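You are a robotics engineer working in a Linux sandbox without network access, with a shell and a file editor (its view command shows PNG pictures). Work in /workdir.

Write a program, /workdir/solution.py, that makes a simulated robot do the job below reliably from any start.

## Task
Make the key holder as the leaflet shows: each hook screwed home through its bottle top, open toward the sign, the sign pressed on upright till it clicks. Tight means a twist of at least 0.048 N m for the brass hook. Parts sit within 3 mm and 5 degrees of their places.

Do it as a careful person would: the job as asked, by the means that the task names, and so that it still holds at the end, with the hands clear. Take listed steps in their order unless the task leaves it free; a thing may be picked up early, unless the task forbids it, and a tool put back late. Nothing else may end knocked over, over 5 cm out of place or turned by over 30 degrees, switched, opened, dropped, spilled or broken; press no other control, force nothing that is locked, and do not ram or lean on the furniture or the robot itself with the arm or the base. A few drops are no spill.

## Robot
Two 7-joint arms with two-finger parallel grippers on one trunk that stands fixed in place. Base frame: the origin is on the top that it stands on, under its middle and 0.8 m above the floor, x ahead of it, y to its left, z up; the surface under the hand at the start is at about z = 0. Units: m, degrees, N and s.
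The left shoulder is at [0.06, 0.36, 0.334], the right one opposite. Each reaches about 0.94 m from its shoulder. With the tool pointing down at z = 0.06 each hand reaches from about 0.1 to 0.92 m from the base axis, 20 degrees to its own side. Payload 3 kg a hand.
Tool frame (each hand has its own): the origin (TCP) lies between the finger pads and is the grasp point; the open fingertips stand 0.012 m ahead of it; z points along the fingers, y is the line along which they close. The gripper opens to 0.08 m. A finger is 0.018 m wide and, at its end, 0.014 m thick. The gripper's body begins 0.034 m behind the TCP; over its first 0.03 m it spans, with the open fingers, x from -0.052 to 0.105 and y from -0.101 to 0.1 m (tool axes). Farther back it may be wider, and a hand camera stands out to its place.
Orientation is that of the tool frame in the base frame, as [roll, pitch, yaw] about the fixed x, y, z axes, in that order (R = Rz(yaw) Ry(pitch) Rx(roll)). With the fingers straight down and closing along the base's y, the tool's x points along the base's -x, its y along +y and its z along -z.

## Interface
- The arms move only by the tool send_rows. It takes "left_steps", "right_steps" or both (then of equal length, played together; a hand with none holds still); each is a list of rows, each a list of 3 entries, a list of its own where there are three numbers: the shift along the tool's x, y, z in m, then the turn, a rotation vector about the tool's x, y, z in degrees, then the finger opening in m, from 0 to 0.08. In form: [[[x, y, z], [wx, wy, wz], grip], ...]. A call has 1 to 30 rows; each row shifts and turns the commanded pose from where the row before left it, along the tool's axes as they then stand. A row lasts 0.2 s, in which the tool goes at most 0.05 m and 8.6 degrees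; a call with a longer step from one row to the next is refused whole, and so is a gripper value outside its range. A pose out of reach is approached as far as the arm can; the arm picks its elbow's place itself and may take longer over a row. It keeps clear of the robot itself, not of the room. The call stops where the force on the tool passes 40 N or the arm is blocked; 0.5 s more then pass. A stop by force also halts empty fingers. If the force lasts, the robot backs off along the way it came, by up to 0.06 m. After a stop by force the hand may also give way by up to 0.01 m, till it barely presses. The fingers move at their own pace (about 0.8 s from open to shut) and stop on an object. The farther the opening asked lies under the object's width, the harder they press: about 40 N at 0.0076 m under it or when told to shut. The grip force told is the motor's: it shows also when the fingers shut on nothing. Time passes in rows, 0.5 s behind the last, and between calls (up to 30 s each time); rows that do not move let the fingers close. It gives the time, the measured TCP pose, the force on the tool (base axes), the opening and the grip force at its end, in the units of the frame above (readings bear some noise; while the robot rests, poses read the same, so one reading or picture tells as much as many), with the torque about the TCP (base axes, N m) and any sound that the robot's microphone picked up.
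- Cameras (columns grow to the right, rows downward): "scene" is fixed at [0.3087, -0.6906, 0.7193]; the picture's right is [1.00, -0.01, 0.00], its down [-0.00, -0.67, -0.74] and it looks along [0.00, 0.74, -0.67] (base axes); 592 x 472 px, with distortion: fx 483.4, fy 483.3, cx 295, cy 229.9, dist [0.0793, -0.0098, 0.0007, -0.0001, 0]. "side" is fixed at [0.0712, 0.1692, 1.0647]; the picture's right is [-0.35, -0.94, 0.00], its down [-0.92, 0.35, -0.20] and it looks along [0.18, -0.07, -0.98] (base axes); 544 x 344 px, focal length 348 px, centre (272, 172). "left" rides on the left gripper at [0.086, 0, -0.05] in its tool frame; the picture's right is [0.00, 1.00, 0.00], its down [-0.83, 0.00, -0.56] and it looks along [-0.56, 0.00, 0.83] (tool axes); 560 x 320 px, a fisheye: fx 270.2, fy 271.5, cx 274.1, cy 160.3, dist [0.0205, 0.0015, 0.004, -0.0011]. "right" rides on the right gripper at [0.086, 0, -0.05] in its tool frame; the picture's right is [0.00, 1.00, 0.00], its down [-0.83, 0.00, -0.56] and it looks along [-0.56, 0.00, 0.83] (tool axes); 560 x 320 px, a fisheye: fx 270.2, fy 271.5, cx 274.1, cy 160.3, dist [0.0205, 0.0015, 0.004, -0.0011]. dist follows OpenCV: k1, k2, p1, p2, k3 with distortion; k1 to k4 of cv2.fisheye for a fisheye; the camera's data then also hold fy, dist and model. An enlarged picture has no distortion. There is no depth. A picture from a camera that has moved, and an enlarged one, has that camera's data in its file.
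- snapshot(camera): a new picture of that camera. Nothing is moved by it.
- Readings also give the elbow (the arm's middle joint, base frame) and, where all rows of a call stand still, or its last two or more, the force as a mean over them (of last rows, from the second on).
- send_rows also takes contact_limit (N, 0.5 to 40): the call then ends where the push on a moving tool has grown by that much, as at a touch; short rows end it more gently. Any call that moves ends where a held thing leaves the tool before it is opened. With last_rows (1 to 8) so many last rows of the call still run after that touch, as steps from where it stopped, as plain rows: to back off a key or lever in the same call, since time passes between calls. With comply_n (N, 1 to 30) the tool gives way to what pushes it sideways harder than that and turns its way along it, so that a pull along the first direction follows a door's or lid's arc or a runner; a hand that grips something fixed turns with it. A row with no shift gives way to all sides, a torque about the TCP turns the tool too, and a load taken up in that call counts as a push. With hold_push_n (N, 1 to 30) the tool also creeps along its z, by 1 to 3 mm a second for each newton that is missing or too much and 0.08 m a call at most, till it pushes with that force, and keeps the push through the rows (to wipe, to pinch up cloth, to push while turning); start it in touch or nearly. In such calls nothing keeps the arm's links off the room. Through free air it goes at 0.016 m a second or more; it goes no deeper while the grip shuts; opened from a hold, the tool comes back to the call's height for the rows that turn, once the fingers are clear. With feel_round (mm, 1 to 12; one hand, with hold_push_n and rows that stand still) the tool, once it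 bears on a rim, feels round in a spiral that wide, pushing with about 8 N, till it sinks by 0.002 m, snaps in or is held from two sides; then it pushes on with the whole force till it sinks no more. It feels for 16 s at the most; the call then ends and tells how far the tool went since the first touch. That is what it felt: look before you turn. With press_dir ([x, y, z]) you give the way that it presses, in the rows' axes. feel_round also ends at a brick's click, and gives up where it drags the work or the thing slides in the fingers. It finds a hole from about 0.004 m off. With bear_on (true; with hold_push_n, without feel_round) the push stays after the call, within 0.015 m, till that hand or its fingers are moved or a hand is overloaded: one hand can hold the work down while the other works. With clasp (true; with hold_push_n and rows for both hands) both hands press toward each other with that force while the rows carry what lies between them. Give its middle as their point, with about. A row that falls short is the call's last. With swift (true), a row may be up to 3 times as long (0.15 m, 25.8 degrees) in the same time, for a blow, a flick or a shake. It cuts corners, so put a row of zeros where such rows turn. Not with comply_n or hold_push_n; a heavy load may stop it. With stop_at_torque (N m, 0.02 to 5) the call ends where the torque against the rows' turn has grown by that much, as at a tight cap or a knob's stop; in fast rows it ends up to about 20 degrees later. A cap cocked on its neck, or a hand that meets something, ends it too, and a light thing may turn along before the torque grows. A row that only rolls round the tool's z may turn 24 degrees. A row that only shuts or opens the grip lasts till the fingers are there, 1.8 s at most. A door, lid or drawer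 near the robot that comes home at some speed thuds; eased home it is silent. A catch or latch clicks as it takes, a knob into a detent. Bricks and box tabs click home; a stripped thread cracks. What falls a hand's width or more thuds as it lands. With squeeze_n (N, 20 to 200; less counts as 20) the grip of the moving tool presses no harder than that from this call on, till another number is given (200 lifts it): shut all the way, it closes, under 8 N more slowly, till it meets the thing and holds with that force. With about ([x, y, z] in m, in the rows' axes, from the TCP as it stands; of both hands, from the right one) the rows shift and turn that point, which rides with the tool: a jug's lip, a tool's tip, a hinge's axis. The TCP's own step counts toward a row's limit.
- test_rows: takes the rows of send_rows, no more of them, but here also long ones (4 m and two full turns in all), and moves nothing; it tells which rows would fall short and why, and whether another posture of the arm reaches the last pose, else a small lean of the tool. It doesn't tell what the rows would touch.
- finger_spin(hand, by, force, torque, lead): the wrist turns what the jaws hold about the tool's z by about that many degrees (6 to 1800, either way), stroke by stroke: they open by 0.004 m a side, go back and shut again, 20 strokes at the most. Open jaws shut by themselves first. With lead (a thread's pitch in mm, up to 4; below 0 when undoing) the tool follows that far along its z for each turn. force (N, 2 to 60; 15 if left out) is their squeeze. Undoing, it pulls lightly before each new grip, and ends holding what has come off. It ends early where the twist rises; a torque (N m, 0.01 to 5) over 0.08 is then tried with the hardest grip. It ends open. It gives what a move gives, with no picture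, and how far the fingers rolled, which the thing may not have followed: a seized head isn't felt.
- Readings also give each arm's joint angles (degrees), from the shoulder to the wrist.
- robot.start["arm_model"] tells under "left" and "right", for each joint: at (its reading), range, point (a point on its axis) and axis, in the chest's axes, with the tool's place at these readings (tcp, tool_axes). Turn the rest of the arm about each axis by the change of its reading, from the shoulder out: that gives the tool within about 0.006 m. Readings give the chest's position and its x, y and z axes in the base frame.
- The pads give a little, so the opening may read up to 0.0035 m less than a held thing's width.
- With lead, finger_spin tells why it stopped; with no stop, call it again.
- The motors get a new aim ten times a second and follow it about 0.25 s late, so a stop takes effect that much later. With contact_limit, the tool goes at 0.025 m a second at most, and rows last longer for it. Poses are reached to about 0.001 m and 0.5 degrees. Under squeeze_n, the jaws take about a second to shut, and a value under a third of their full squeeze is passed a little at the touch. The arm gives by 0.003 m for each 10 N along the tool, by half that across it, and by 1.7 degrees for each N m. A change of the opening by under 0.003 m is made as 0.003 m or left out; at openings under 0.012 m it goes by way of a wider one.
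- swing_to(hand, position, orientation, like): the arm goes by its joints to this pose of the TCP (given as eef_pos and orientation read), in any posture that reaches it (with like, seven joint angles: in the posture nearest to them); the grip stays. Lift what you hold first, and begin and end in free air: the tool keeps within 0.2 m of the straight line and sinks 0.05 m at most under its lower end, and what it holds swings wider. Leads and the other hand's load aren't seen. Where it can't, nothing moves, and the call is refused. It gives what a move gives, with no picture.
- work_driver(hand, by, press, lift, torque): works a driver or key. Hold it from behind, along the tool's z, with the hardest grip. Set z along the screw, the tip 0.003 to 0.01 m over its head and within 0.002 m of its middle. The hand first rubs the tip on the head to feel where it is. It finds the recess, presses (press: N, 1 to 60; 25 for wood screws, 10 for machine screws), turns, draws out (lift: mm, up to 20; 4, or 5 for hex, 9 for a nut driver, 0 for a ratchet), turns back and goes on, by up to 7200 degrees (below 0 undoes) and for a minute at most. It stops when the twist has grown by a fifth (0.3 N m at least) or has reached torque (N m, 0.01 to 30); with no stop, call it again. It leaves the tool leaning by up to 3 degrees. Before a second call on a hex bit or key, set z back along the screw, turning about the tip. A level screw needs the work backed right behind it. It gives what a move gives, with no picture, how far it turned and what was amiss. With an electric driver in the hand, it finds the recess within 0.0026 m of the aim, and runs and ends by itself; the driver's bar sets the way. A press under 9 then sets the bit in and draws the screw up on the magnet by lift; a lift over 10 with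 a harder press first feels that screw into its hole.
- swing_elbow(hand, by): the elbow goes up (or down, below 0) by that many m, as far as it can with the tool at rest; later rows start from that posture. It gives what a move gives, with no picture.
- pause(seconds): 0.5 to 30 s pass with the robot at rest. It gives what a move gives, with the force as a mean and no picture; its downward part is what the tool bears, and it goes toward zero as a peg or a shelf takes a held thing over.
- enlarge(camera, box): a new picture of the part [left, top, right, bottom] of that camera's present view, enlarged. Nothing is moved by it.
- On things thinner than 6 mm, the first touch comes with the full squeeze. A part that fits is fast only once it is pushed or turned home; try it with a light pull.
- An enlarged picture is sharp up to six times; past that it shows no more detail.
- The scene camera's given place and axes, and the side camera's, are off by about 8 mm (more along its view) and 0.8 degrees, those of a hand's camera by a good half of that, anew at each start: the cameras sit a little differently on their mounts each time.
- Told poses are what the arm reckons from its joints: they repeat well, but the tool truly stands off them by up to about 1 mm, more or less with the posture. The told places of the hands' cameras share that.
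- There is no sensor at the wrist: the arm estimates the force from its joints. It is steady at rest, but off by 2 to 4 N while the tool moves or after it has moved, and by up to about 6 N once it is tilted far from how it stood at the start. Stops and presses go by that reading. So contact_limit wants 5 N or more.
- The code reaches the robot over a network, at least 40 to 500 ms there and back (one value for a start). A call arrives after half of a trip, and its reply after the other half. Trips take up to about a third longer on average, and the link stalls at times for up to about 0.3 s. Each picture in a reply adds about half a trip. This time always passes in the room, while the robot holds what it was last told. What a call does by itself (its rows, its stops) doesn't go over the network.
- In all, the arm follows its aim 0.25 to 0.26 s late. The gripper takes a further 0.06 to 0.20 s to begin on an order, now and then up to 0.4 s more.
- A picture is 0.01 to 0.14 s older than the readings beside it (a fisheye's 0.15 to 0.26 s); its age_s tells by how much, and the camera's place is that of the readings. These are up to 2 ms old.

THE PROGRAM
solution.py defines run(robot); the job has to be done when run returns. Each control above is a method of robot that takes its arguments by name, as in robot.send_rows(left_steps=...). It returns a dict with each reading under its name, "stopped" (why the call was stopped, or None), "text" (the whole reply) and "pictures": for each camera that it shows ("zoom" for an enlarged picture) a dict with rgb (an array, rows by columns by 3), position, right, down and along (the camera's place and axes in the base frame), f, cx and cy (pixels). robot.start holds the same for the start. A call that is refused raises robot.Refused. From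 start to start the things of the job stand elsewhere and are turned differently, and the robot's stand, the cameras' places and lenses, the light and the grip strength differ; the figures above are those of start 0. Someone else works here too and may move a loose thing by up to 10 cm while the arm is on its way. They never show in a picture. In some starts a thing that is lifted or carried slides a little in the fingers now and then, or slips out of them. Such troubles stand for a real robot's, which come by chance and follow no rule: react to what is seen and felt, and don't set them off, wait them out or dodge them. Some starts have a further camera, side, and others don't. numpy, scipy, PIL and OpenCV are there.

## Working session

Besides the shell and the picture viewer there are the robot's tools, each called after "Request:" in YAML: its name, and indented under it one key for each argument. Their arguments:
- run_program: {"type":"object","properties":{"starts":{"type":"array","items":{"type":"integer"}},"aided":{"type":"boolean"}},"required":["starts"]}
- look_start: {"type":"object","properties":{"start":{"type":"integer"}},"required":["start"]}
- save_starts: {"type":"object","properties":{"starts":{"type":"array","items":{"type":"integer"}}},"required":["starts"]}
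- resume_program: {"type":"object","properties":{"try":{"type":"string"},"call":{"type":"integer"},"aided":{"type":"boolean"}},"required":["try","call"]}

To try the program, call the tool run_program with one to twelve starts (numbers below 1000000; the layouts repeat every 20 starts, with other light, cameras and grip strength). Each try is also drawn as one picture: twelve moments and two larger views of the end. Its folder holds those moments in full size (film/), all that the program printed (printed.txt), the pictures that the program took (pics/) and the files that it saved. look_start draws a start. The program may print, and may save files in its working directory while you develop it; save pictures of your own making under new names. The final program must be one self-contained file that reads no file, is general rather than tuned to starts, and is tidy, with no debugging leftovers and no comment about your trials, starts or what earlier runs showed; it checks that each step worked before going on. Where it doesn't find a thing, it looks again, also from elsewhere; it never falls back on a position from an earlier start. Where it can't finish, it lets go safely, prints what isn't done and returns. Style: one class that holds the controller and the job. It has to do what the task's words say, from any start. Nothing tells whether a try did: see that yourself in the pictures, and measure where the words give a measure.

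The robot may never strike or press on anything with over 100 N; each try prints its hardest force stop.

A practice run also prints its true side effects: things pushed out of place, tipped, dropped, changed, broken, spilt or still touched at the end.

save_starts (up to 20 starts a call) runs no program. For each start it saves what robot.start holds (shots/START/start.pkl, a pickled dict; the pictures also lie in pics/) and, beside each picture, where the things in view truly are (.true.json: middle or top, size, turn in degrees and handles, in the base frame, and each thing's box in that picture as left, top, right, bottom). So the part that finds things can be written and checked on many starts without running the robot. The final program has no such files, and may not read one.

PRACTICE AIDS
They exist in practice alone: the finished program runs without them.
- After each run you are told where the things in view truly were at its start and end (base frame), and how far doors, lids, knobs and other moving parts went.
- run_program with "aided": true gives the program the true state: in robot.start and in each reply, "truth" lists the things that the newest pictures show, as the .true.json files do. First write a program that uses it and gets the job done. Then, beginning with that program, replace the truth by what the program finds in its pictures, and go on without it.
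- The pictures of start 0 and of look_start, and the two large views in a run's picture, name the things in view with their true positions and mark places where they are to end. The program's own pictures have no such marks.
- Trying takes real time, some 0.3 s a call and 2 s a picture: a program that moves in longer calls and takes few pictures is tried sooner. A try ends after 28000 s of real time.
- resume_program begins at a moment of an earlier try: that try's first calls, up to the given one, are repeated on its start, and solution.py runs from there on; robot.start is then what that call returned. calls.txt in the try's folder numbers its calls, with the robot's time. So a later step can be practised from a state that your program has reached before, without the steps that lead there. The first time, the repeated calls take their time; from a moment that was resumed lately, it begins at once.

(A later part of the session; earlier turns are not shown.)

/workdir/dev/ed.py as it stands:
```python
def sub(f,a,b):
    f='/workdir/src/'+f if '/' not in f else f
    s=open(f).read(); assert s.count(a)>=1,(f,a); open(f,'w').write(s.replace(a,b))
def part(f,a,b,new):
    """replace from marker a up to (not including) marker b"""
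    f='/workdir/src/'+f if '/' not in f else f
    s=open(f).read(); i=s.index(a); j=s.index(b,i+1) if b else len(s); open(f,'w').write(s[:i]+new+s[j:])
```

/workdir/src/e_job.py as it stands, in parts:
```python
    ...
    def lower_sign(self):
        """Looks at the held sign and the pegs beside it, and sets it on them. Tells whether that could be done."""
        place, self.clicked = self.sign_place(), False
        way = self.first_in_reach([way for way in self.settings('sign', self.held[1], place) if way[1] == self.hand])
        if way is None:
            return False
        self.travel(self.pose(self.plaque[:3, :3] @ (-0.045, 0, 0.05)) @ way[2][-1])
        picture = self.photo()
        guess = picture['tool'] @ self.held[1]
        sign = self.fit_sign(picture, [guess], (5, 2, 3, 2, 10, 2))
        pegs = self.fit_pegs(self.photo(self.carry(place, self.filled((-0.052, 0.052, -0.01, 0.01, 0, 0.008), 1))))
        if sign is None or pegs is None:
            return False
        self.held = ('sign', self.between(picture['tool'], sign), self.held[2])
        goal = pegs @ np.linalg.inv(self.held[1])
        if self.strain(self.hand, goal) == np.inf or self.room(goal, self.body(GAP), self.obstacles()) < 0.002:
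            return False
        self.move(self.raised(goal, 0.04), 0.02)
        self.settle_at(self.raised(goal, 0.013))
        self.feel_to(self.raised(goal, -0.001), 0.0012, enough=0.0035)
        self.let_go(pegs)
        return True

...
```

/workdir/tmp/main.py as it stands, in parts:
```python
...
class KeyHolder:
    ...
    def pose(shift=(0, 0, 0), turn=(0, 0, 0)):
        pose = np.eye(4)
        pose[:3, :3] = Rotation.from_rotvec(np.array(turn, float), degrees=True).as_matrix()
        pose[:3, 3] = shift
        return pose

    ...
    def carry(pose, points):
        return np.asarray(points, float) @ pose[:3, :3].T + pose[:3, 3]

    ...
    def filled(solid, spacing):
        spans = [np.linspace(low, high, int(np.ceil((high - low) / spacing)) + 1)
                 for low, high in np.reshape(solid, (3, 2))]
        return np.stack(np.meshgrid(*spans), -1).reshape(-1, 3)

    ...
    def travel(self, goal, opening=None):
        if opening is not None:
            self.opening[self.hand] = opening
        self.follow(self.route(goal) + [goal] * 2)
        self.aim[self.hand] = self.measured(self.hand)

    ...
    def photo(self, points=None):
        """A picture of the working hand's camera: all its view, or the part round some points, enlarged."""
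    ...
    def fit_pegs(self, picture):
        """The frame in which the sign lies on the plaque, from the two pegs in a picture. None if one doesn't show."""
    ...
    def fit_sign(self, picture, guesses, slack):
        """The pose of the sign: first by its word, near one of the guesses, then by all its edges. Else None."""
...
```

```bash
cd /workdir && cat dev/wrap.py; ls runs/051_start154 | head; ls runs/051_start154/pics | tr '\n' ' ' | sed 's/_zoom.json//g' | fold -w 200 | tail -20; cat runs/051_start154/printed.txt
```

```text
# ---------------- dev wrapper (not part of the final file) ----------------
import pickle, time, traceback
_Base = KeyHolder
np.set_printoptions(suppress=True)
class Dev(_Base):
    n = 0; refused = []
    truth = {}; told = 0
    def log(s, *a):
        t = ' '.join(['[%.0f]' % s.reading['clock']] + [str(x) for x in a])
        for x, y in (("{'stop_at_torque': 0.3}", 'T'), ("{'contact_limit': 8}", 'C'), ('array', ''), ('np.float64', ''), ('stopped in row', 'STOP')): t = t.replace(x, y)
        open('log.txt', 'a').write(t.split(' hand): the force on the tool changed')[0].split(' hand): the torque grew')[0] + '\n')
        if ('TROUBLE' in t or 'MOVED' in t) and Dev.told < 6: Dev.told += 1; print(t[:160], flush=True)
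    def keep(s, kind, picture, **kw):
        Dev.n += 1
        pic = {k: v for k, v in picture.items() if k != 'rgb'}
        pic['png'] = cv2.imencode('.png', picture['rgb'])[1]
        pickle.dump(dict(kind=kind, pic=pic, hand=s.hand, width=s.width(), plaque=s.plaque, parts=dict(s.parts), held=s.held,
                         done=set(s.done), err=s.mount_error[s.hand], truth=s.reading.get('truth'), **kw), open('d%03d_%s.pkl' % (Dev.n, kind), 'wb'))
        return Dev.n
    def true(s, name, near=None):
        key = {'sign': 'white sign'}.get(name, 'drilled %s top' % name if name in TOPS else 'hook' if 'hook' in name else name)
        c = [t for t in s.reading.get('truth') or [] if key in t['name'] and 'centre' in t]
        if near is not None: c.sort(key=lambda t: np.linalg.norm(np.array(t['centre'][:2]) - near[:2]))
        return c[0] if c else None
    def cmp(s, name, pose):
        if pose is None: return 'NONE truth %s' % ((s.true(name) or {}).get('centre'),)
        c = s.carry(pose, (0, 0, 0.006 if name in TOPS else 0.007)); t = s.true(name)
        out = '%s tilt %.1f' % (np.round(c * 1e3, 1), s.tilt_of(pose)) + (' yaw %.1f' % s.heading_of(pose) if name == 'sign' else '')
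        if t: out += ' err %s ttilt %s' % (np.round((c - t['centre']) * 1e3, 1), t['tilt']) + (' tyaw %s' % t['yaw'] if name == 'sign' else '')
        return out
    def photo(s, points=None):
        a = s.measured(s.hand); p = super().photo(points); d = np.linalg.norm((p['tool'] - a)[:3, 3])
        if d > 0.0005: s.log('  drift at photo %.1f mm' % (d * 1e3))
        return p
    def fit(s, *a, **k):
        r = super().fit(*a, **k); s.share = r[1]; return r
    def fit_top(s, picture, colour, *a, **k):
        s.share = -1; r = super().fit_top(picture, colour, *a, **k); n = s.keep('top', picture, colour=colour, args=a, kw=k, res=r)
        s.log(' #%d top' % n, colour, 'held' if s.held else '', s.cmp(colour, r), 'share %.2f' % s.share,
              ('slid %s' % np.round(s.between(a[0], r)[:3, 3] * 1e3, 1)) if s.held and r is not None else ''); return r
    def fit_seat(s, picture, colour):
        r = super().fit_seat(picture, colour); s.keep('seat', picture, colour=colour, res=r)
        s.log('  seat', None if r is None else np.round((r - s.seat(colour))[:3, 3] * 1e3, 1), 'share %.2f' % s.share); return r
    def fit_sign(s, picture, *a):
        s.share = -1; r = super().fit_sign(picture, *a); n = s.keep('sign', picture, args=a, res=r)
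        s.log(' #%d sign' % n, 'held' if s.held else '', s.cmp('sign', r), 'share %.2f' % s.share); return r
    def fit_pegs(s, picture):
        r = super().fit_pegs(picture); n = s.keep('pegs', picture, res=r)
        s.log(' #%d pegs' % n, None if r is None else (np.round((r - s.sign_place())[:3, 3] * 1e3, 1), round(s.heading_of(r), 2))); return r
    def notice(s, picture, names):
        b = dict(s.parts); s.keep('wide', picture); r = super().notice(picture, names)
        ch = [n for n in s.parts if n not in b or s.parts[n] is not b[n]]
        for n in ch: s.log('  noticed', n, s.cmp(n, s.parts[n]))
        return r
    def calibrate(s, o):
        super().calibrate(o); e = s.mount_error[s.hand]; t = s.true('plaque')
        s.log('cal', s.hand, np.round(e[:3, 3] * 1e3, 1), np.round(s.turn_of(e), 2), 'plaque', np.round(s.plaque[:3, 3] * 1e3, 1), round(s.heading_of(s.plaque), 2))
    def first_in_reach(s, options):
        s.refused = []; r = super().first_in_reach(options)
        if s.refused or r is None: s.log('  refused %d of %d' % (len(s.refused), len(options)), s.refused[:2], 'FAILED' if r is None else '')
        return r
    def reaches(s, poses, **kw):
        ok = super().reaches(poses, **kw)
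        if not ok: s.refused.append('%s %s t%.0f %s' % (s.hand[0], np.round(poses[-1][:3, 3], 3), s.tilt_of(poses[-1]), np.round(s.wrist(s.hand, poses[-1]), 2)))
        return ok
    def send(s, rows, **o):
        goal = s.aim[s.hand]
        for a, b, _ in rows: goal = goal @ s.pose(a, b)
        try: return super().send(rows, **o)
        finally:
            r = s.reading; m = s.measured(s.hand); h = s.hand
            ex = [l for l in r['text'].split('\n') if not l.startswith(('left_', 'right_', 'chest', 'clock', 'left joints', 'right joints'))]
            if VERBOSE or r['stopped'] or 'out of reach' in r['text'] or 'heard' in r['text'] or 'contact_limit' in o or 'stop_at_torque' in o:
                s.log('   ', h[0], len(rows), o or '', 'at', np.round(m[:3, 3] * 1e3, 1), 'off', np.round((m - goal)[:3, 3] * 1e3, 1), 'F', r[h + '_wrist_force'], 'w', r[h + '_width'], 'Tz', r[h + '_torque'][2], 'hd %.1f' % s.heading_of(m), ' '.join(ex)[:200])
            s.reading.pop('heard', None); s.watch()
    def attempt(s, step, *a, **k):
        s.dump(); s.log('==', step.__name__, *a, 'call', Counted.calls); r = super().attempt(step, *a, **k); s.log('== ->', r); return r
    seen = {}
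    def watch(s):
        for t in s.reading.get('truth') or []:
            if 'centre' in t and ('drilled' in t['name'] or 'sign' in t['name']):
                n = t['name'].split()[1]; c = np.array(t['centre']); b = Dev.seen.get(n); Dev.seen[n] = c
                if s.held and s.held[0] == n: Dev.seen[n] = None
                elif b is not None and np.linalg.norm(c - b) > 0.004: s.log('  MOVED', n, b, c, t['tilt'])
    def dump(s):
        st = {k: v for k, v in s.__dict__.items() if k not in ('robot', 'survey')}; st['calls'] = Counted.calls
        st['reading'] = {k: v for k, v in s.reading.items() if k not in ('pictures', 'arm_model')}
        st['lens'] = {h: {**l, 'rgb': np.zeros_like(l['rgb'])} for h, l in s.lens.items()}
        pickle.dump(st, open('s%04d.pkl' % Counted.calls, 'wb'))
    def put_down(s): s.log(' put down'); return super().put_down()
    def slide_free(s, n): s.log(' slide free', n); return super().slide_free(n)
    def search(s, n): s.log(' search', n); return super().search(n)
    def pick_up(s, n, *a):
        super().pick_up(n, *a)
        s.log(' picked', n, s.hand, 'tilt %.0f lean %.0f' % (s.tilt_of(s.aim[s.hand]), s.tilt_of(s.held[1])), 'heading %.0f' % s.heading_of(s.aim[s.hand]), 'w', s.width())
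    def note(s, t):
        s.log('TROUBLE', repr(t))
        if not isinstance(t, RuntimeError): s.log(traceback.format_exc())
    def fit_hook(s, picture, guess, moves, slack, sunk=False):
        s.share = -1; r = super().fit_hook(picture, guess, moves, slack, sunk); n = s.keep('hook', picture, args=(guess, moves, slack, sunk), res=r)
        t = s.true('x hook', guess[:3, 3]); d = None if r is None else s.between(guess, r)
        s.log(' #%d hook' % n, 'held' if s.held else '', None if r is None else (np.round(d[:3, 3] * 1e3, 1), np.round(s.turn_of(d), 1), 'tip', np.round(s.carry(r, HOOK_TIP) * 1e3, 1), 'yaw %.1f' % s.heading_of(r)), 'share %.2f' % s.share, t and (t['centre'], t['yaw'], t['tilt'])); return r
    def trace_hook(s, name, pictures, poses, spread):
        r, score = super().trace_hook(name, pictures, poses, spread)
        ns = [s.keep('trace', p, name=name, res=r, score=score, guess=poses[0]) for p in pictures]
        c = s.carry(r, (0, 0, -0.047)); T = sorted([t for t in s.reading.get('truth') or [] if 'hook' in t['name'] and 'centre' in t], key=lambda t: np.linalg.norm(t['centre'] - c))
        s.log(' #%s trace' % ns, np.round(c * 1e3, 1), 'tilt %.0f' % np.degrees(np.arccos(r[2, 2])), 'score %.2f' % score, T and (T[0]['centre'], T[0]['tilt']),
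              '' if len(poses) > 1 else ('moved', np.round(s.between(poses[0], r)[:3, 3] * 1e3), np.round(s.turn_of(s.between(poses[0], r)))))
        return r, score
    def take_hook(s, name, grip):
        super().take_hook(name, grip); h = s.held[1]
        s.log(' took', name, s.hand, 'tool tilt %.0f hd %.0f' % (s.tilt_of(grip), s.heading_of(grip)), 'tcp in hook', np.round(np.linalg.inv(h)[:3, 3] * 1e3), 'rel %.0f' % s.tilt_of(h), 'w', s.width())
    def rack_hole(s, p, c):
        r = super().rack_hole(p, c); s.log('  rack hole', np.round((r - s.rack_place(c)[:3, 3])[:2] * 1e3, 1)); return r
    def set_opening(s, o, **kw):
        super().set_opening(o, **kw)
        if o == 0 and kw.get('squeeze_n') == 40:
            s.log('   shut w', s.width())
            if s.width() < 0.0025 and s.measured(s.hand)[2, 3] < 0.07 and globals().get('SHOW'): s.keep('shut', s.photo(s.carry(s.measured(s.hand), s.ring(0.035, 0.01, 8))))
    def tried(s, step, *a):
        if step.__name__ in ('put_away', 'let_down'): s.log(' --', step.__name__)
        return super().tried(step, *a)
    def grasps(s, name, pose, *a, **k):
        if globals().get('FORCE_SLIDE') and s.tilt_of(pose) > 8: return []
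        W = super().grasps(name, pose, *a, **k)
        if globals().get('FORCE_FINE') and s.tilt_of(pose) > 8 and name in TOPS and not k.get('fine'): return []
        return W
    def fix_hook(s, c):
        return super().fix_hook(c) if c.split()[0] in HOOKS else True

class Counted:
    calls = 0
    def __init__(s, robot): s.r = robot; s.start = robot.start; s.Refused = robot.Refused
    def __getattr__(s, n):
        def f(**k):
            Counted.calls += 1
            return getattr(s.r, n)(**k)
        return f

def run(robot):
    robot = Counted(robot)
    if 'STATE' in globals():
        import base64, zlib
        k = Dev.__new__(Dev); st = pickle.loads(zlib.decompress(base64.b64decode(STATE))); Counted.calls = st.pop('calls'); k.__dict__.update(st); k.robot = robot
        k.__dict__.setdefault('held_aside', None); k.__dict__.setdefault('cramped', False); k.__dict__.setdefault('refusals', []); k.__dict__.setdefault('blocked_grasps', []); k.reading.update(robot.start); k.survey = lambda: True
    else:
        k = Dev(robot)
    if 'SCRIPT' in globals(): return SCRIPT(k)
    k.run()
calls.txt
film
film.png
pics
printed.txt
solution.py
000_left.json 000_left.png 000_right.json 000_right.png 000_scene.json 000_scene.png 000_side.json 000_side.png 007_left.json 007_left.png 010_left.json 010_left.png 012_left.json 012_left.png 015_lef
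t.json 015_left.png 017_left.json 017_left.png 021_right.json 021_right.png 024_right.json 024_right.png 026_right.json 026_right.png 029_right.json 029_right.png 031_right.json 031_right.png 035_righ
t.json 035_right.png 036 036_zoom.png 040_right.json 040_right.png 041 041_zoom.png 053 053_zoom.png 062_right.json 062_right.png 063 063_zoom.png 067_right.json 067_right.png 068 068_zoom.png 080 080
_zoom.png 089_right.json 089_right.png 090 090_zoom.png 093_right.json 093_right.png 094 094_zoom.png 107 107_zoom.png 115_right.json 115_right.png 116 116_zoom.png 119_right.json 119_right.png 120 12
0_zoom.png 132 132_zoom.png 140_right.json 140_right.png 141 141_zoom.png 146_left.json 146_left.png 147 147_zoom.png 150_left.json 150_left.png 151 151_zoom.png 155_left.json 155_left.png 156 156_zoo
m.png 167 167_zoom.png 174_left.json 174_left.png 175 175_zoom.png 180_right.json 180_right.png 183_right.json 183_right.png 196_right.json 196_right.png 197 197_zoom.png 204_right.json 204_right.png 
222 222_zoom.png 230 230_zoom.png 282 282_zoom.png 286 286_zoom.png 293 293_zoom.png 345 345_zoom.png 348 348_zoom.png 356 356_zoom.png 403 403_zoom.png 407 407_zoom.png 414 414_zoom.png 469 469_zoom.
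png 474 474_zoom.png 481 481_zoom.png 489 489_zoom.png 497 497_zoom.png 505 505_zoom.png 513 513_zoom.png 521 521_zoom.png 529 529_zoom.png 532 532_zoom.png 539 539_zoom.png 548_left.json 548_left.png
 549 549_zoom.png 564_left.json 564_left.png 565 565_zoom.png 576 576_zoom.png 582_left.json 582_left.png 583 583_zoom.png 586 586_zoom.png 593 593_zoom.png 600 600_zoom.png 608 608_zoom.png 616 616_z
oom.png 624 624_zoom.png 672 672_zoom.png A step went wrong: the blue top doesn't show in its seat
The key holder is made.
```

```bash
cd /workdir && cp -r src tmp/src_bak_0250 && python3 - <<'E'
import sys; sys.path.insert(0,'dev')
from ed import sub
sub('src/e_job.py',"""        self.travel(self.pose(self.plaque[:3, :3] @ (-0.045, 0, 0.05)) @ way[2][-1])
        picture = self.photo()
        guess = picture['tool'] @ self.held[1]
        sign = self.fit_sign(picture, [guess], (5, 2, 3, 2, 10, 2))
        pegs = self.fit_pegs(self.photo(self.carry(place, self.filled((-0.052, 0.052, -0.01, 0.01, 0, 0.008), 1))))
        if sign is None or pegs is None:
            return False
""","""        for aside, height in ((0.058, 0.05), (0.07, 0.04), (0.05, 0.035)):
            self.travel(self.pose(self.plaque[:3, :3] @ (-aside, 0, height)) @ way[2][-1])
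            picture = self.photo()
            sign = self.fit_sign(picture, [picture['tool'] @ self.held[1]], (5, 2, 3, 2, 10, 2))
            pegs = self.fit_pegs(self.photo(self.carry(place, self.filled((-0.052, 0.052, -0.01, 0.01, 0, 0.008), 1))))
            if sign is not None and pegs is not None:
                break
        else:
            return False
""")
E
python3 dev/tools.py "VERBOSE=0; HOOKS=list(TOPS)"
```

```text
(no output)
```

Request:
run_program:
  starts: [154,158,113]
  aided: true

```text
start 154: the program ran to its end; ended at 1092 s after 520 calls; force stops 0; side effects: none; picture: runs/052_start154/film.png
truly, at the start (base frame, m): drilled red top middle [0.314, 0.247, 0.015], turned 92.0 degrees; drilled orange top middle [0.366, 0.261, 0.015], turned 14.0 degrees; drilled yellow top middle [0.219, 0.26, 0.015], turned -45.0 degrees; drilled green top middle [0.191, 0.034, 0.015], turned 48.0 degrees; drilled blue top middle [0.384, 0.367, 0.012], turned 80.0 degrees; brass hook middle [0.425, 0.16, 0.061], turned -90.0 degrees; brass hook middle [0.425, 0.085, 0.061], turned -90.0 degrees; brass hook middle [0.425, 0.01, 0.061], turned -90.0 degrees; brass hook middle [0.425, -0.065, 0.061], turned -90.0 degrees; brass hook middle [0.425, -0.14, 0.061], turned -90.0 degrees; white sign middle [0.398, -0.322, 0.016], turned 69.0 degrees; key holder leaflet middle [0.694, 0.173, 0.133], turned -73.0 degrees; key holder board middle [0.33, 0.01, 0.017], turned -90.0 degrees; silver top board middle [0.36, 0.645, 0.024], turned -89.0 degrees; teal plaque middle [0.295, 0.01, 0.022], turned -90.0 degrees
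truly, at the end (base frame, m): drilled red top middle [0.274, 0.159, 0.029], turned 93.0 degrees; drilled orange top middle [0.274, 0.084, 0.029], turned 16.0 degrees; drilled yellow top middle [0.272, 0.009, 0.029], turned -61.0 degrees; drilled green top middle [0.273, -0.066, 0.029], turned 35.0 degrees; drilled blue top middle [0.272, -0.141, 0.029], turned -12.0 degrees; brass hook middle [0.274, 0.159, 0.063], turned -90.0 degrees; brass hook middle [0.273, 0.084, 0.063], turned -90.0 degrees; brass hook middle [0.273, 0.009, 0.063], turned -90.0 degrees; brass hook middle [0.272, -0.066, 0.063], turned -90.0 degrees; brass hook middle [0.272, -0.141, 0.063], turned -90.0 degrees; white sign middle [0.327, 0.009, 0.034], turned -90.0 degrees; bit holder middle [0.57, -0.551, 0.189], turned to 0.0 degrees (shut 0.0, open 360.0); direction switch middle [0.483, -0.509, 0.16], slid to 0.0 (shut 0.0, open 0.008); cordless screwdriver middle [0.488, -0.507, 0.13], turned -28.0 degrees; silver top board middle [0.36, 0.645, 0.024], turned -89.0 degrees; battery pack middle [0.487, -0.507, 0.03], turned -28.0 degrees
truly, parts that move: screwdriver trigger slides from 0 (shut) to 8 (open) mm: -0 at the start, -0 to -0 on the way, -0 at the end; direction switch slides from 0 (shut) to 8 (open) mm: 0 at the start, 0 to 0 on the way, 0 at the end; bit holder turns from 0 (shut) to 360 (open) degrees: 0 at the start, 0 to 0 on the way, 0 at the end
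[79]   MOVED orange [0.366 0.261 0.015] [0.429 0.301 0.015] 0
The key holder is made.

start 158: the program ran to its end; ended at 1245 s after 526 calls; force stops 0; side effects: none; picture: runs/052_start158/film.png
truly, at the start (base frame, m): drilled red top middle [0.445, 0.391, 0.015], turned -171.0 degrees; drilled orange top middle [0.193, 0.386, 0.015], turned -62.0 degrees; drilled yellow top middle [0.413, 0.315, 0.015], turned -90.0 degrees; drilled green top middle [0.332, 0.356, 0.015], turned 98.0 degrees; drilled blue top middle [0.18, 0.194, 0.013], turned 151.0 degrees; brass hook middle [0.425, 0.21, 0.061], turned -90.0 degrees; brass hook middle [0.425, 0.135, 0.061], turned -90.0 degrees; brass hook middle [0.425, 0.06, 0.061], turned -90.0 degrees; brass hook middle [0.425, -0.015, 0.061], turned -90.0 degrees; brass hook middle [0.425, -0.09, 0.061], turned -90.0 degrees; white sign middle [0.323, -0.186, 0.016], turned 165.0 degrees; key holder board middle [0.33, 0.06, 0.017], turned -90.0 degrees; key holder leaflet middle [0.71, 0.142, 0.133], turned -71.0 degrees; teal plaque middle [0.295, 0.06, 0.022], turned -90.0 degrees; wooden hanger middle [0.668, 0.699, 0.006], turned -88.0 degrees; silver top board middle [0.36, 0.695, 0.024], turned -88.0 degrees
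truly, at the end (base frame, m): drilled red top middle [0.275, 0.211, 0.029], turned 128.0 degrees; drilled orange top middle [0.274, 0.135, 0.029], turned -61.0 degrees; drilled yellow top middle [0.273, 0.06, 0.029], turned -88.0 degrees; drilled green top middle [0.272, -0.014, 0.029], turned 81.0 degrees; drilled blue top middle [0.272, -0.089, 0.029], turned -115.0 degrees; brass hook middle [0.274, 0.211, 0.063], turned -90.0 degrees; brass hook middle [0.274, 0.136, 0.063], turned -90.0 degrees; brass hook middle [0.273, 0.061, 0.063], turned -90.0 degrees; brass hook middle [0.273, -0.014, 0.063], turned -90.0 degrees; brass hook middle [0.272, -0.089, 0.063], turned -90.0 degrees; white sign middle [0.327, 0.06, 0.034], turned -90.0 degrees; bit holder middle [0.57, -0.501, 0.189], turned to 0.0 degrees (shut 0.0, open 360.0); direction switch middle [0.483, -0.459, 0.16], slid to 0.0 (shut 0.0, open 0.008); cordless screwdriver middle [0.488, -0.457, 0.13], turned -28.0 degrees; screwdriver trigger middle [0.498, -0.462, 0.14], slid to -0.0 (shut 0.0, open 0.008); sponge middle [0.475, -0.65, 0.016]
truly, parts that move: bit holder turns from 0 (shut) to 360 (open) degrees: 0 at the start, 0 to 0 on the way, 0 at the end; direction switch slides from 0 (shut) to 8 (open) mm: 0 at the start, 0 to 0 on the way, 0 at the end; screwdriver trigger slides from 0 (shut) to 8 (open) mm: -0 at the start, -0 to -0 on the way, -0 at the end
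The key holder is made.

start 113: the program ran to its end; ended at 1154 s after 515 calls; force stops 0; side effects: none; picture: runs/052_start113/film.png
truly, at the start (base frame, m): drilled red top middle [0.357, 0.252, 0.015], turned 108.0 degrees; drilled orange top middle [0.178, 0.084, 0.012], turned -140.0 degrees; drilled yellow top middle [0.403, 0.364, 0.014], turned -172.0 degrees; drilled green top middle [0.413, 0.221, 0.015], turned 169.0 degrees; drilled blue top middle [0.255, 0.318, 0.015], turned 41.0 degrees; brass hook middle [0.425, 0.16, 0.061], turned -90.0 degrees; brass hook middle [0.425, 0.085, 0.061], turned -90.0 degrees; brass hook middle [0.425, 0.01, 0.061], turned -90.0 degrees; brass hook middle [0.425, -0.065, 0.061], turned -90.0 degrees; brass hook middle [0.425, -0.14, 0.061], turned -90.0 degrees; white sign middle [0.383, -0.29, 0.016], turned -90.0 degrees; key holder leaflet middle [0.671, 0.141, 0.133], turned -84.0 degrees; silver top board middle [0.36, 0.645, 0.024], turned -88.0 degrees; key holder board middle [0.33, 0.01, 0.017], turned -90.0 degrees; wooden hanger middle [0.668, 0.649, 0.006], turned -88.0 degrees; teal plaque middle [0.295, 0.01, 0.022], turned -90.0 degrees
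truly, at the end (base frame, m): drilled red top middle [0.273, 0.159, 0.029], turned 105.0 degrees; drilled orange top middle [0.273, 0.084, 0.029], turned -167.0 degrees; drilled yellow top middle [0.272, 0.009, 0.029], turned 112.0 degrees; drilled green top middle [0.272, -0.066, 0.029], turned 124.0 degrees; drilled blue top middle [0.272, -0.141, 0.029], turned 7.0 degrees; brass hook middle [0.274, 0.159, 0.063], turned -91.0 degrees; brass hook middle [0.273, 0.084, 0.063], turned -91.0 degrees; brass hook middle [0.273, 0.009, 0.063], turned -91.0 degrees; brass hook middle [0.272, -0.066, 0.063], turned -91.0 degrees; brass hook middle [0.272, -0.141, 0.063], turned -91.0 degrees; white sign middle [0.327, 0.009, 0.034], turned -90.0 degrees; bit holder middle [0.57, -0.551, 0.189], turned to 0.0 degrees (shut 0.0, open 360.0); direction switch middle [0.483, -0.509, 0.16], slid to 0.0 (shut 0.0, open 0.008); cordless screwdriver middle [0.488, -0.507, 0.13], turned -28.0 degrees; silver top board middle [0.36, 0.645, 0.024], turned -88.0 degrees; battery pack middle [0.487, -0.507, 0.03], turned -28.0 degrees
truly, parts that move: bit holder turns from 0 (shut) to 360 (open) degrees: 0 at the start, 0 to 0 on the way, 0 at the end; direction switch slides from 0 (shut) to 8 (open) mm: 0 at the start, 0 to 0 on the way, 0 at the end; screwdriver trigger slides from 0 (shut) to 8 (open) mm: -0 at the start, -0 to -0 on the way, -0 at the end
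[863]   MOVED red [0.271 0.158 0.029] [0.272 0.158 0.036] 1
[863]   MOVED orange [0.272 0.083 0.029] [0.272 0.083 0.034] 1
[863]   MOVED yellow [0.271 0.009 0.029] [0.272 0.008 0.033] 1
[863]   MOVED sign [0.326 0.009 0.034] [0.326 0.008 0.038] 1
[865]   MOVED red [0.272 0.158 0.036] [0.271 0.159 0.029] 0
[865]   MOVED orange [0.272 0.083 0.034] [0.272 0.083 0.029] 0
The key holder is made.
```

```bash
cd /workdir && for s in 113; do echo "=== $s"; grep -n "cal " runs/052_start$s/log.txt; awk '/== fix_hook/{p=1} p' runs/052_start$s/log.txt | grep -v " T at " | cut -c1-230; done
```

```text
=== 113
8:[24] cal left [ 0.2 -2.6 -1.6] [-0.09 -0.17  0.12] plaque [294.2   9.8  -0.6] -0.05
9:[48] cal right [ 3.8 -3.  -2.3] [-0.35  0.33 -0.05] plaque [294.    8.6  -0.5] -0.63
[361] == fix_hook red hook call 228
[368]  #51 hook  (([-0.2,  1.4,  0.2]), ([ 0.3,  1.1, -0.1]), 'tip', ([423.5, 159. ,  11. ]), 'yaw -0.7') share 0.34 ([0.425, 0.16, 0.061], -90.0, 0)
[374]     r 5 C at [425.3 158.2 104.9] off [-0.1 -0.3 -0.8] F [-0.4, -0.9, 2.3] w 0.02 Tz -0.08 hd -0.7 
[375]    shut w 0.0031
[375]  took red hook right tool tilt 0 hd -1 tcp in hook [-0. -0. -3.] rel 0 w 0.0031
[380]  #52 hook held (([ 0.3, -1. ,  0.2]), ([ 0.7,  1. , -0.3]), 'tip', ([271.7, 125.7,  47.8]), 'yaw -1.0') share 0.40 ([0.273, 0.126, 0.098], -91.0, 1)
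[380]  #53 top red held [272.3 158.7  28.3] tilt 0.8 err [ 0.3 -1.3 -0.7] ttilt 0 share 0.77 slid [-1.3 -0.2 -0.2]
[388]     r 15 C at [272.5 159.9 110.4] off [0.6 0.5 5.8] F [0.0, -1.2, 2.4] w 0.0031 Tz 0.01 hd -0.7 STOP 15 (right
[520]  #54 hook  (([-0.2, -0.3, -0.2]), ([ 0.6, -0.5, -0.8]), 'tip', ([272.9, 159.5,  12.5]), 'yaw -1.4') share 0.34 ([0.273, 0.159, 0.063], -91.0, 0)
[520] == -> True
[520] == fix_hook orange hook call 285
[525]  #55 hook  (([0.4, 1.3, 0. ]), ([ 0.4,  1.4, -0. ]), 'tip', ([422.9,  84.3,  10.8]), 'yaw -0.7') share 0.28 ([0.425, 0.085, 0.061], -90.0, 0)
[531]     r 5 C at [425.6  83.1 106. ] off [ 0.3 -0.4  0.4] F [-0.2, -0.8, 1.8] w 0.0191 Tz -0.03 hd -0.8 
[532]    shut w 0.0032
[532]  took orange hook right tool tilt 0 hd -1 tcp in hook [ 0. -0. -2.] rel 0 w 0.0032
[537]  #56 hook held (([ 0.2, -0.9,  0.4]), ([ 0.7,  1.1, -0.3]), 'tip', ([271.5,  51.3,  47.5]), 'yaw -1.1') share 0.55 ([0.273, 0.052, 0.098], -91.0, 1)
[537]  #57 top orange held [272.3  82.3  28.5] tilt 0.8 err [ 0.3 -1.7 -0.5] ttilt 0 share 0.80 slid [-0.5 -1.6 -0. ]
[545]     r 15 C at [273.2  83.7 111.1] off [0.7 0.9 5.7] F [0.8, 0.9, -0.1] w 0.0032 Tz -0.09 hd -0.4 STOP 14 (right
[676]  #58 hook  (([-0.8,  0.8, -0. ]), ([ 0.5, -0.3, -0.3]), 'tip', ([271.9,  83.9,  12.7]), 'yaw -0.9') share 0.33 ([0.272, 0.084, 0.063], -90.0, 0)
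[676] == -> True
[676] == fix_hook yellow hook call 343
[682]  #59 hook  (([ 1. ,  0.9, -0. ]), ([0.5, 1.4, 0. ]), 'tip', ([422.6,   8.9,  10.7]), 'yaw -0.6') share 0.40 ([0.425, 0.01, 0.061], -90.0, 0)
[688]     r 5 C at [424.7   7.7 104.7] off [-0.3 -0.4 -0.8] F [-0.6, 1.0, 2.1] w 0.0196 Tz -0.29 hd -0.6 
[689]    shut w 0.0031
[689]  took yellow hook right tool tilt 0 hd -1 tcp in hook [-0. -0. -3.] rel 0 w 0.0031
[693]  #60 hook held (([ 0.4, -0.9,  0.3]), ([ 1. ,  1.1, -0.4]), 'tip', ([270.5, -24.4,  48.1]), 'yaw -1.0') share 0.51 ([0.272, -0.024, 0.098], -90.0, 1)
[693]  #61 top yellow held [272.2   7.1  28.5] tilt 0.7 err [-0.8 -1.9 -0.5] ttilt 0 share 0.82 slid [ 0.3 -1.8 -0. ]
[702]     r 15 C at [272.3   8.2 110.2] off [0.6 0.7 5.5] F [0.6, -1.7, -0.2] w 0.0031 Tz -0.12 hd -0.6 STOP 14 (right
[832]  #62 hook  (([-0.5,  1. , -0.2]), ([ 0.3,  0.1, -0.8]), 'tip', ([271.5,   8.5,  12.5]), 'yaw -1.4') share 0.34 ([0.272, 0.009, 0.063], -91.0, 0)
[832] == -> True
[832] == fix_hook green hook call 399
[837]  #63 hook  (([ 1.8,  0.4, -0.1]), ([ 0.4,  1.4, -0.1]), 'tip', ([422.5, -66.7,  10.6]), 'yaw -0.7') share 0.37 ([0.425, -0.066, 0.061], -90.0, 0)
[843]     r 5 C at [424.4 -67.8 105.2] off [-0.5 -0.4 -0.2] F [0.0, 0.5, 3.8] w 0.0191 Tz -0.09 hd -1.0 
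[844]    shut w 0.0031
[844]  took green hook right tool tilt 0 hd -1 tcp in hook [-0. -0. -2.] rel 0 w 0.0031
[849]  #64 hook held (([ 0. , -0.9,  0.5]), ([ 0.9,  1.1, -0.8]), 'tip', ([269.9, -31.9,  48.2]), 'yaw -1.6') share 0.45 ([0.272, -0.032, 0.099], -91.0, 2)
[849]  #65 top green held [271.5 -68.7  28.4] tilt 0.7 err [-1.5 -1.7 -0.6] ttilt 0 share 0.82 slid [ 0.5 -2.5 -0.1]
[857]     r 15 C at [271.7 -66.9 110.6] off [0.6 1.3 5.6] F [1.6, 1.8, 0.1] w 0.0031 Tz 0.1 hd -0.7 STOP 15 (right
[863]   MOVED red [0.271 0.158 0.029] [0.272 0.158 0.036] 1
[863]   MOVED orange [0.272 0.083 0.029] [0.272 0.083 0.034] 1
[863]   MOVED yellow [0.271 0.009 0.029] [0.272 0.008 0.033] 1
[863]   MOVED sign [0.326 0.009 0.034] [0.326 0.008 0.038] 1
[865]   MOVED red [0.272 0.158 0.036] [0.271 0.159 0.029] 0
[865]   MOVED orange [0.272 0.083 0.034] [0.272 0.083 0.029] 0
[990]  #66 hook  (([-0.2,  1.1, -0.2]), ([ 0.5, -0.3, -0.6]), 'tip', ([271.8, -66.7,  12.5]), 'yaw -1.2') share 0.32 ([0.272, -0.067, 0.063], -90.0, 0)
[990] == -> True
[990] == fix_hook blue hook call 457
[1001]  #67 hook  (([ 2.5,  1.2, -0.3]), ([ 0. , -0.2, -0.2]), 'tip', ([ 425.3, -141.6,   10.4]), 'yaw -0.8') share 0.35 ([0.425, -0.141, 0.061], -90.0, 0)
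[1007]     l 5 C at [ 425.  -141.9  104.7] off [ 0.1 -0.2 -0.5] F [0.8, -0.2, 0.1] w 0.0202 Tz 0.15 hd 178.9 
[1008]    shut w 0.0031
[1008]  took blue hook left tool tilt 0 hd 179 tcp in hook [ 0. -0. -2.] rel 0 w 0.0031
[1013]  #68 hook held (([ 0.8,  0.3, -0.8]), ([ 0.8, -0.5,  0.2]), 'tip', ([ 272.5, -107. ,   46.3]), 'yaw -0.5') share 0.96 ([0.271, -0.109, 0.098], -91.0, 1)
[1013]  #69 top blue held [ 271.  -141.    28.5] tilt 0.9 err [-0.   1.  -0.5] ttilt 0 share 0.70 slid [ 0.6  0.2 -0. ]
[1021]     l 15 C at [ 271.6 -142.   109.8] off [ 1.3 -0.2  3.9] F [1.9, 1.7, 2.4] w 0.0031 Tz 0.15 hd 179.5 STOP 15 (left
[1148]  #70 hook  (([-0.1, -0.7,  0.4]), ([-0.3,  0.6, -0.7]), 'tip', ([ 270. , -142.2,   13.1]), 'yaw -1.3') share 0.27 ([0.272, -0.141, 0.063], -91.0, 0)
[1148] == -> True
[1148] == park call 514
[1154] == -> True
```

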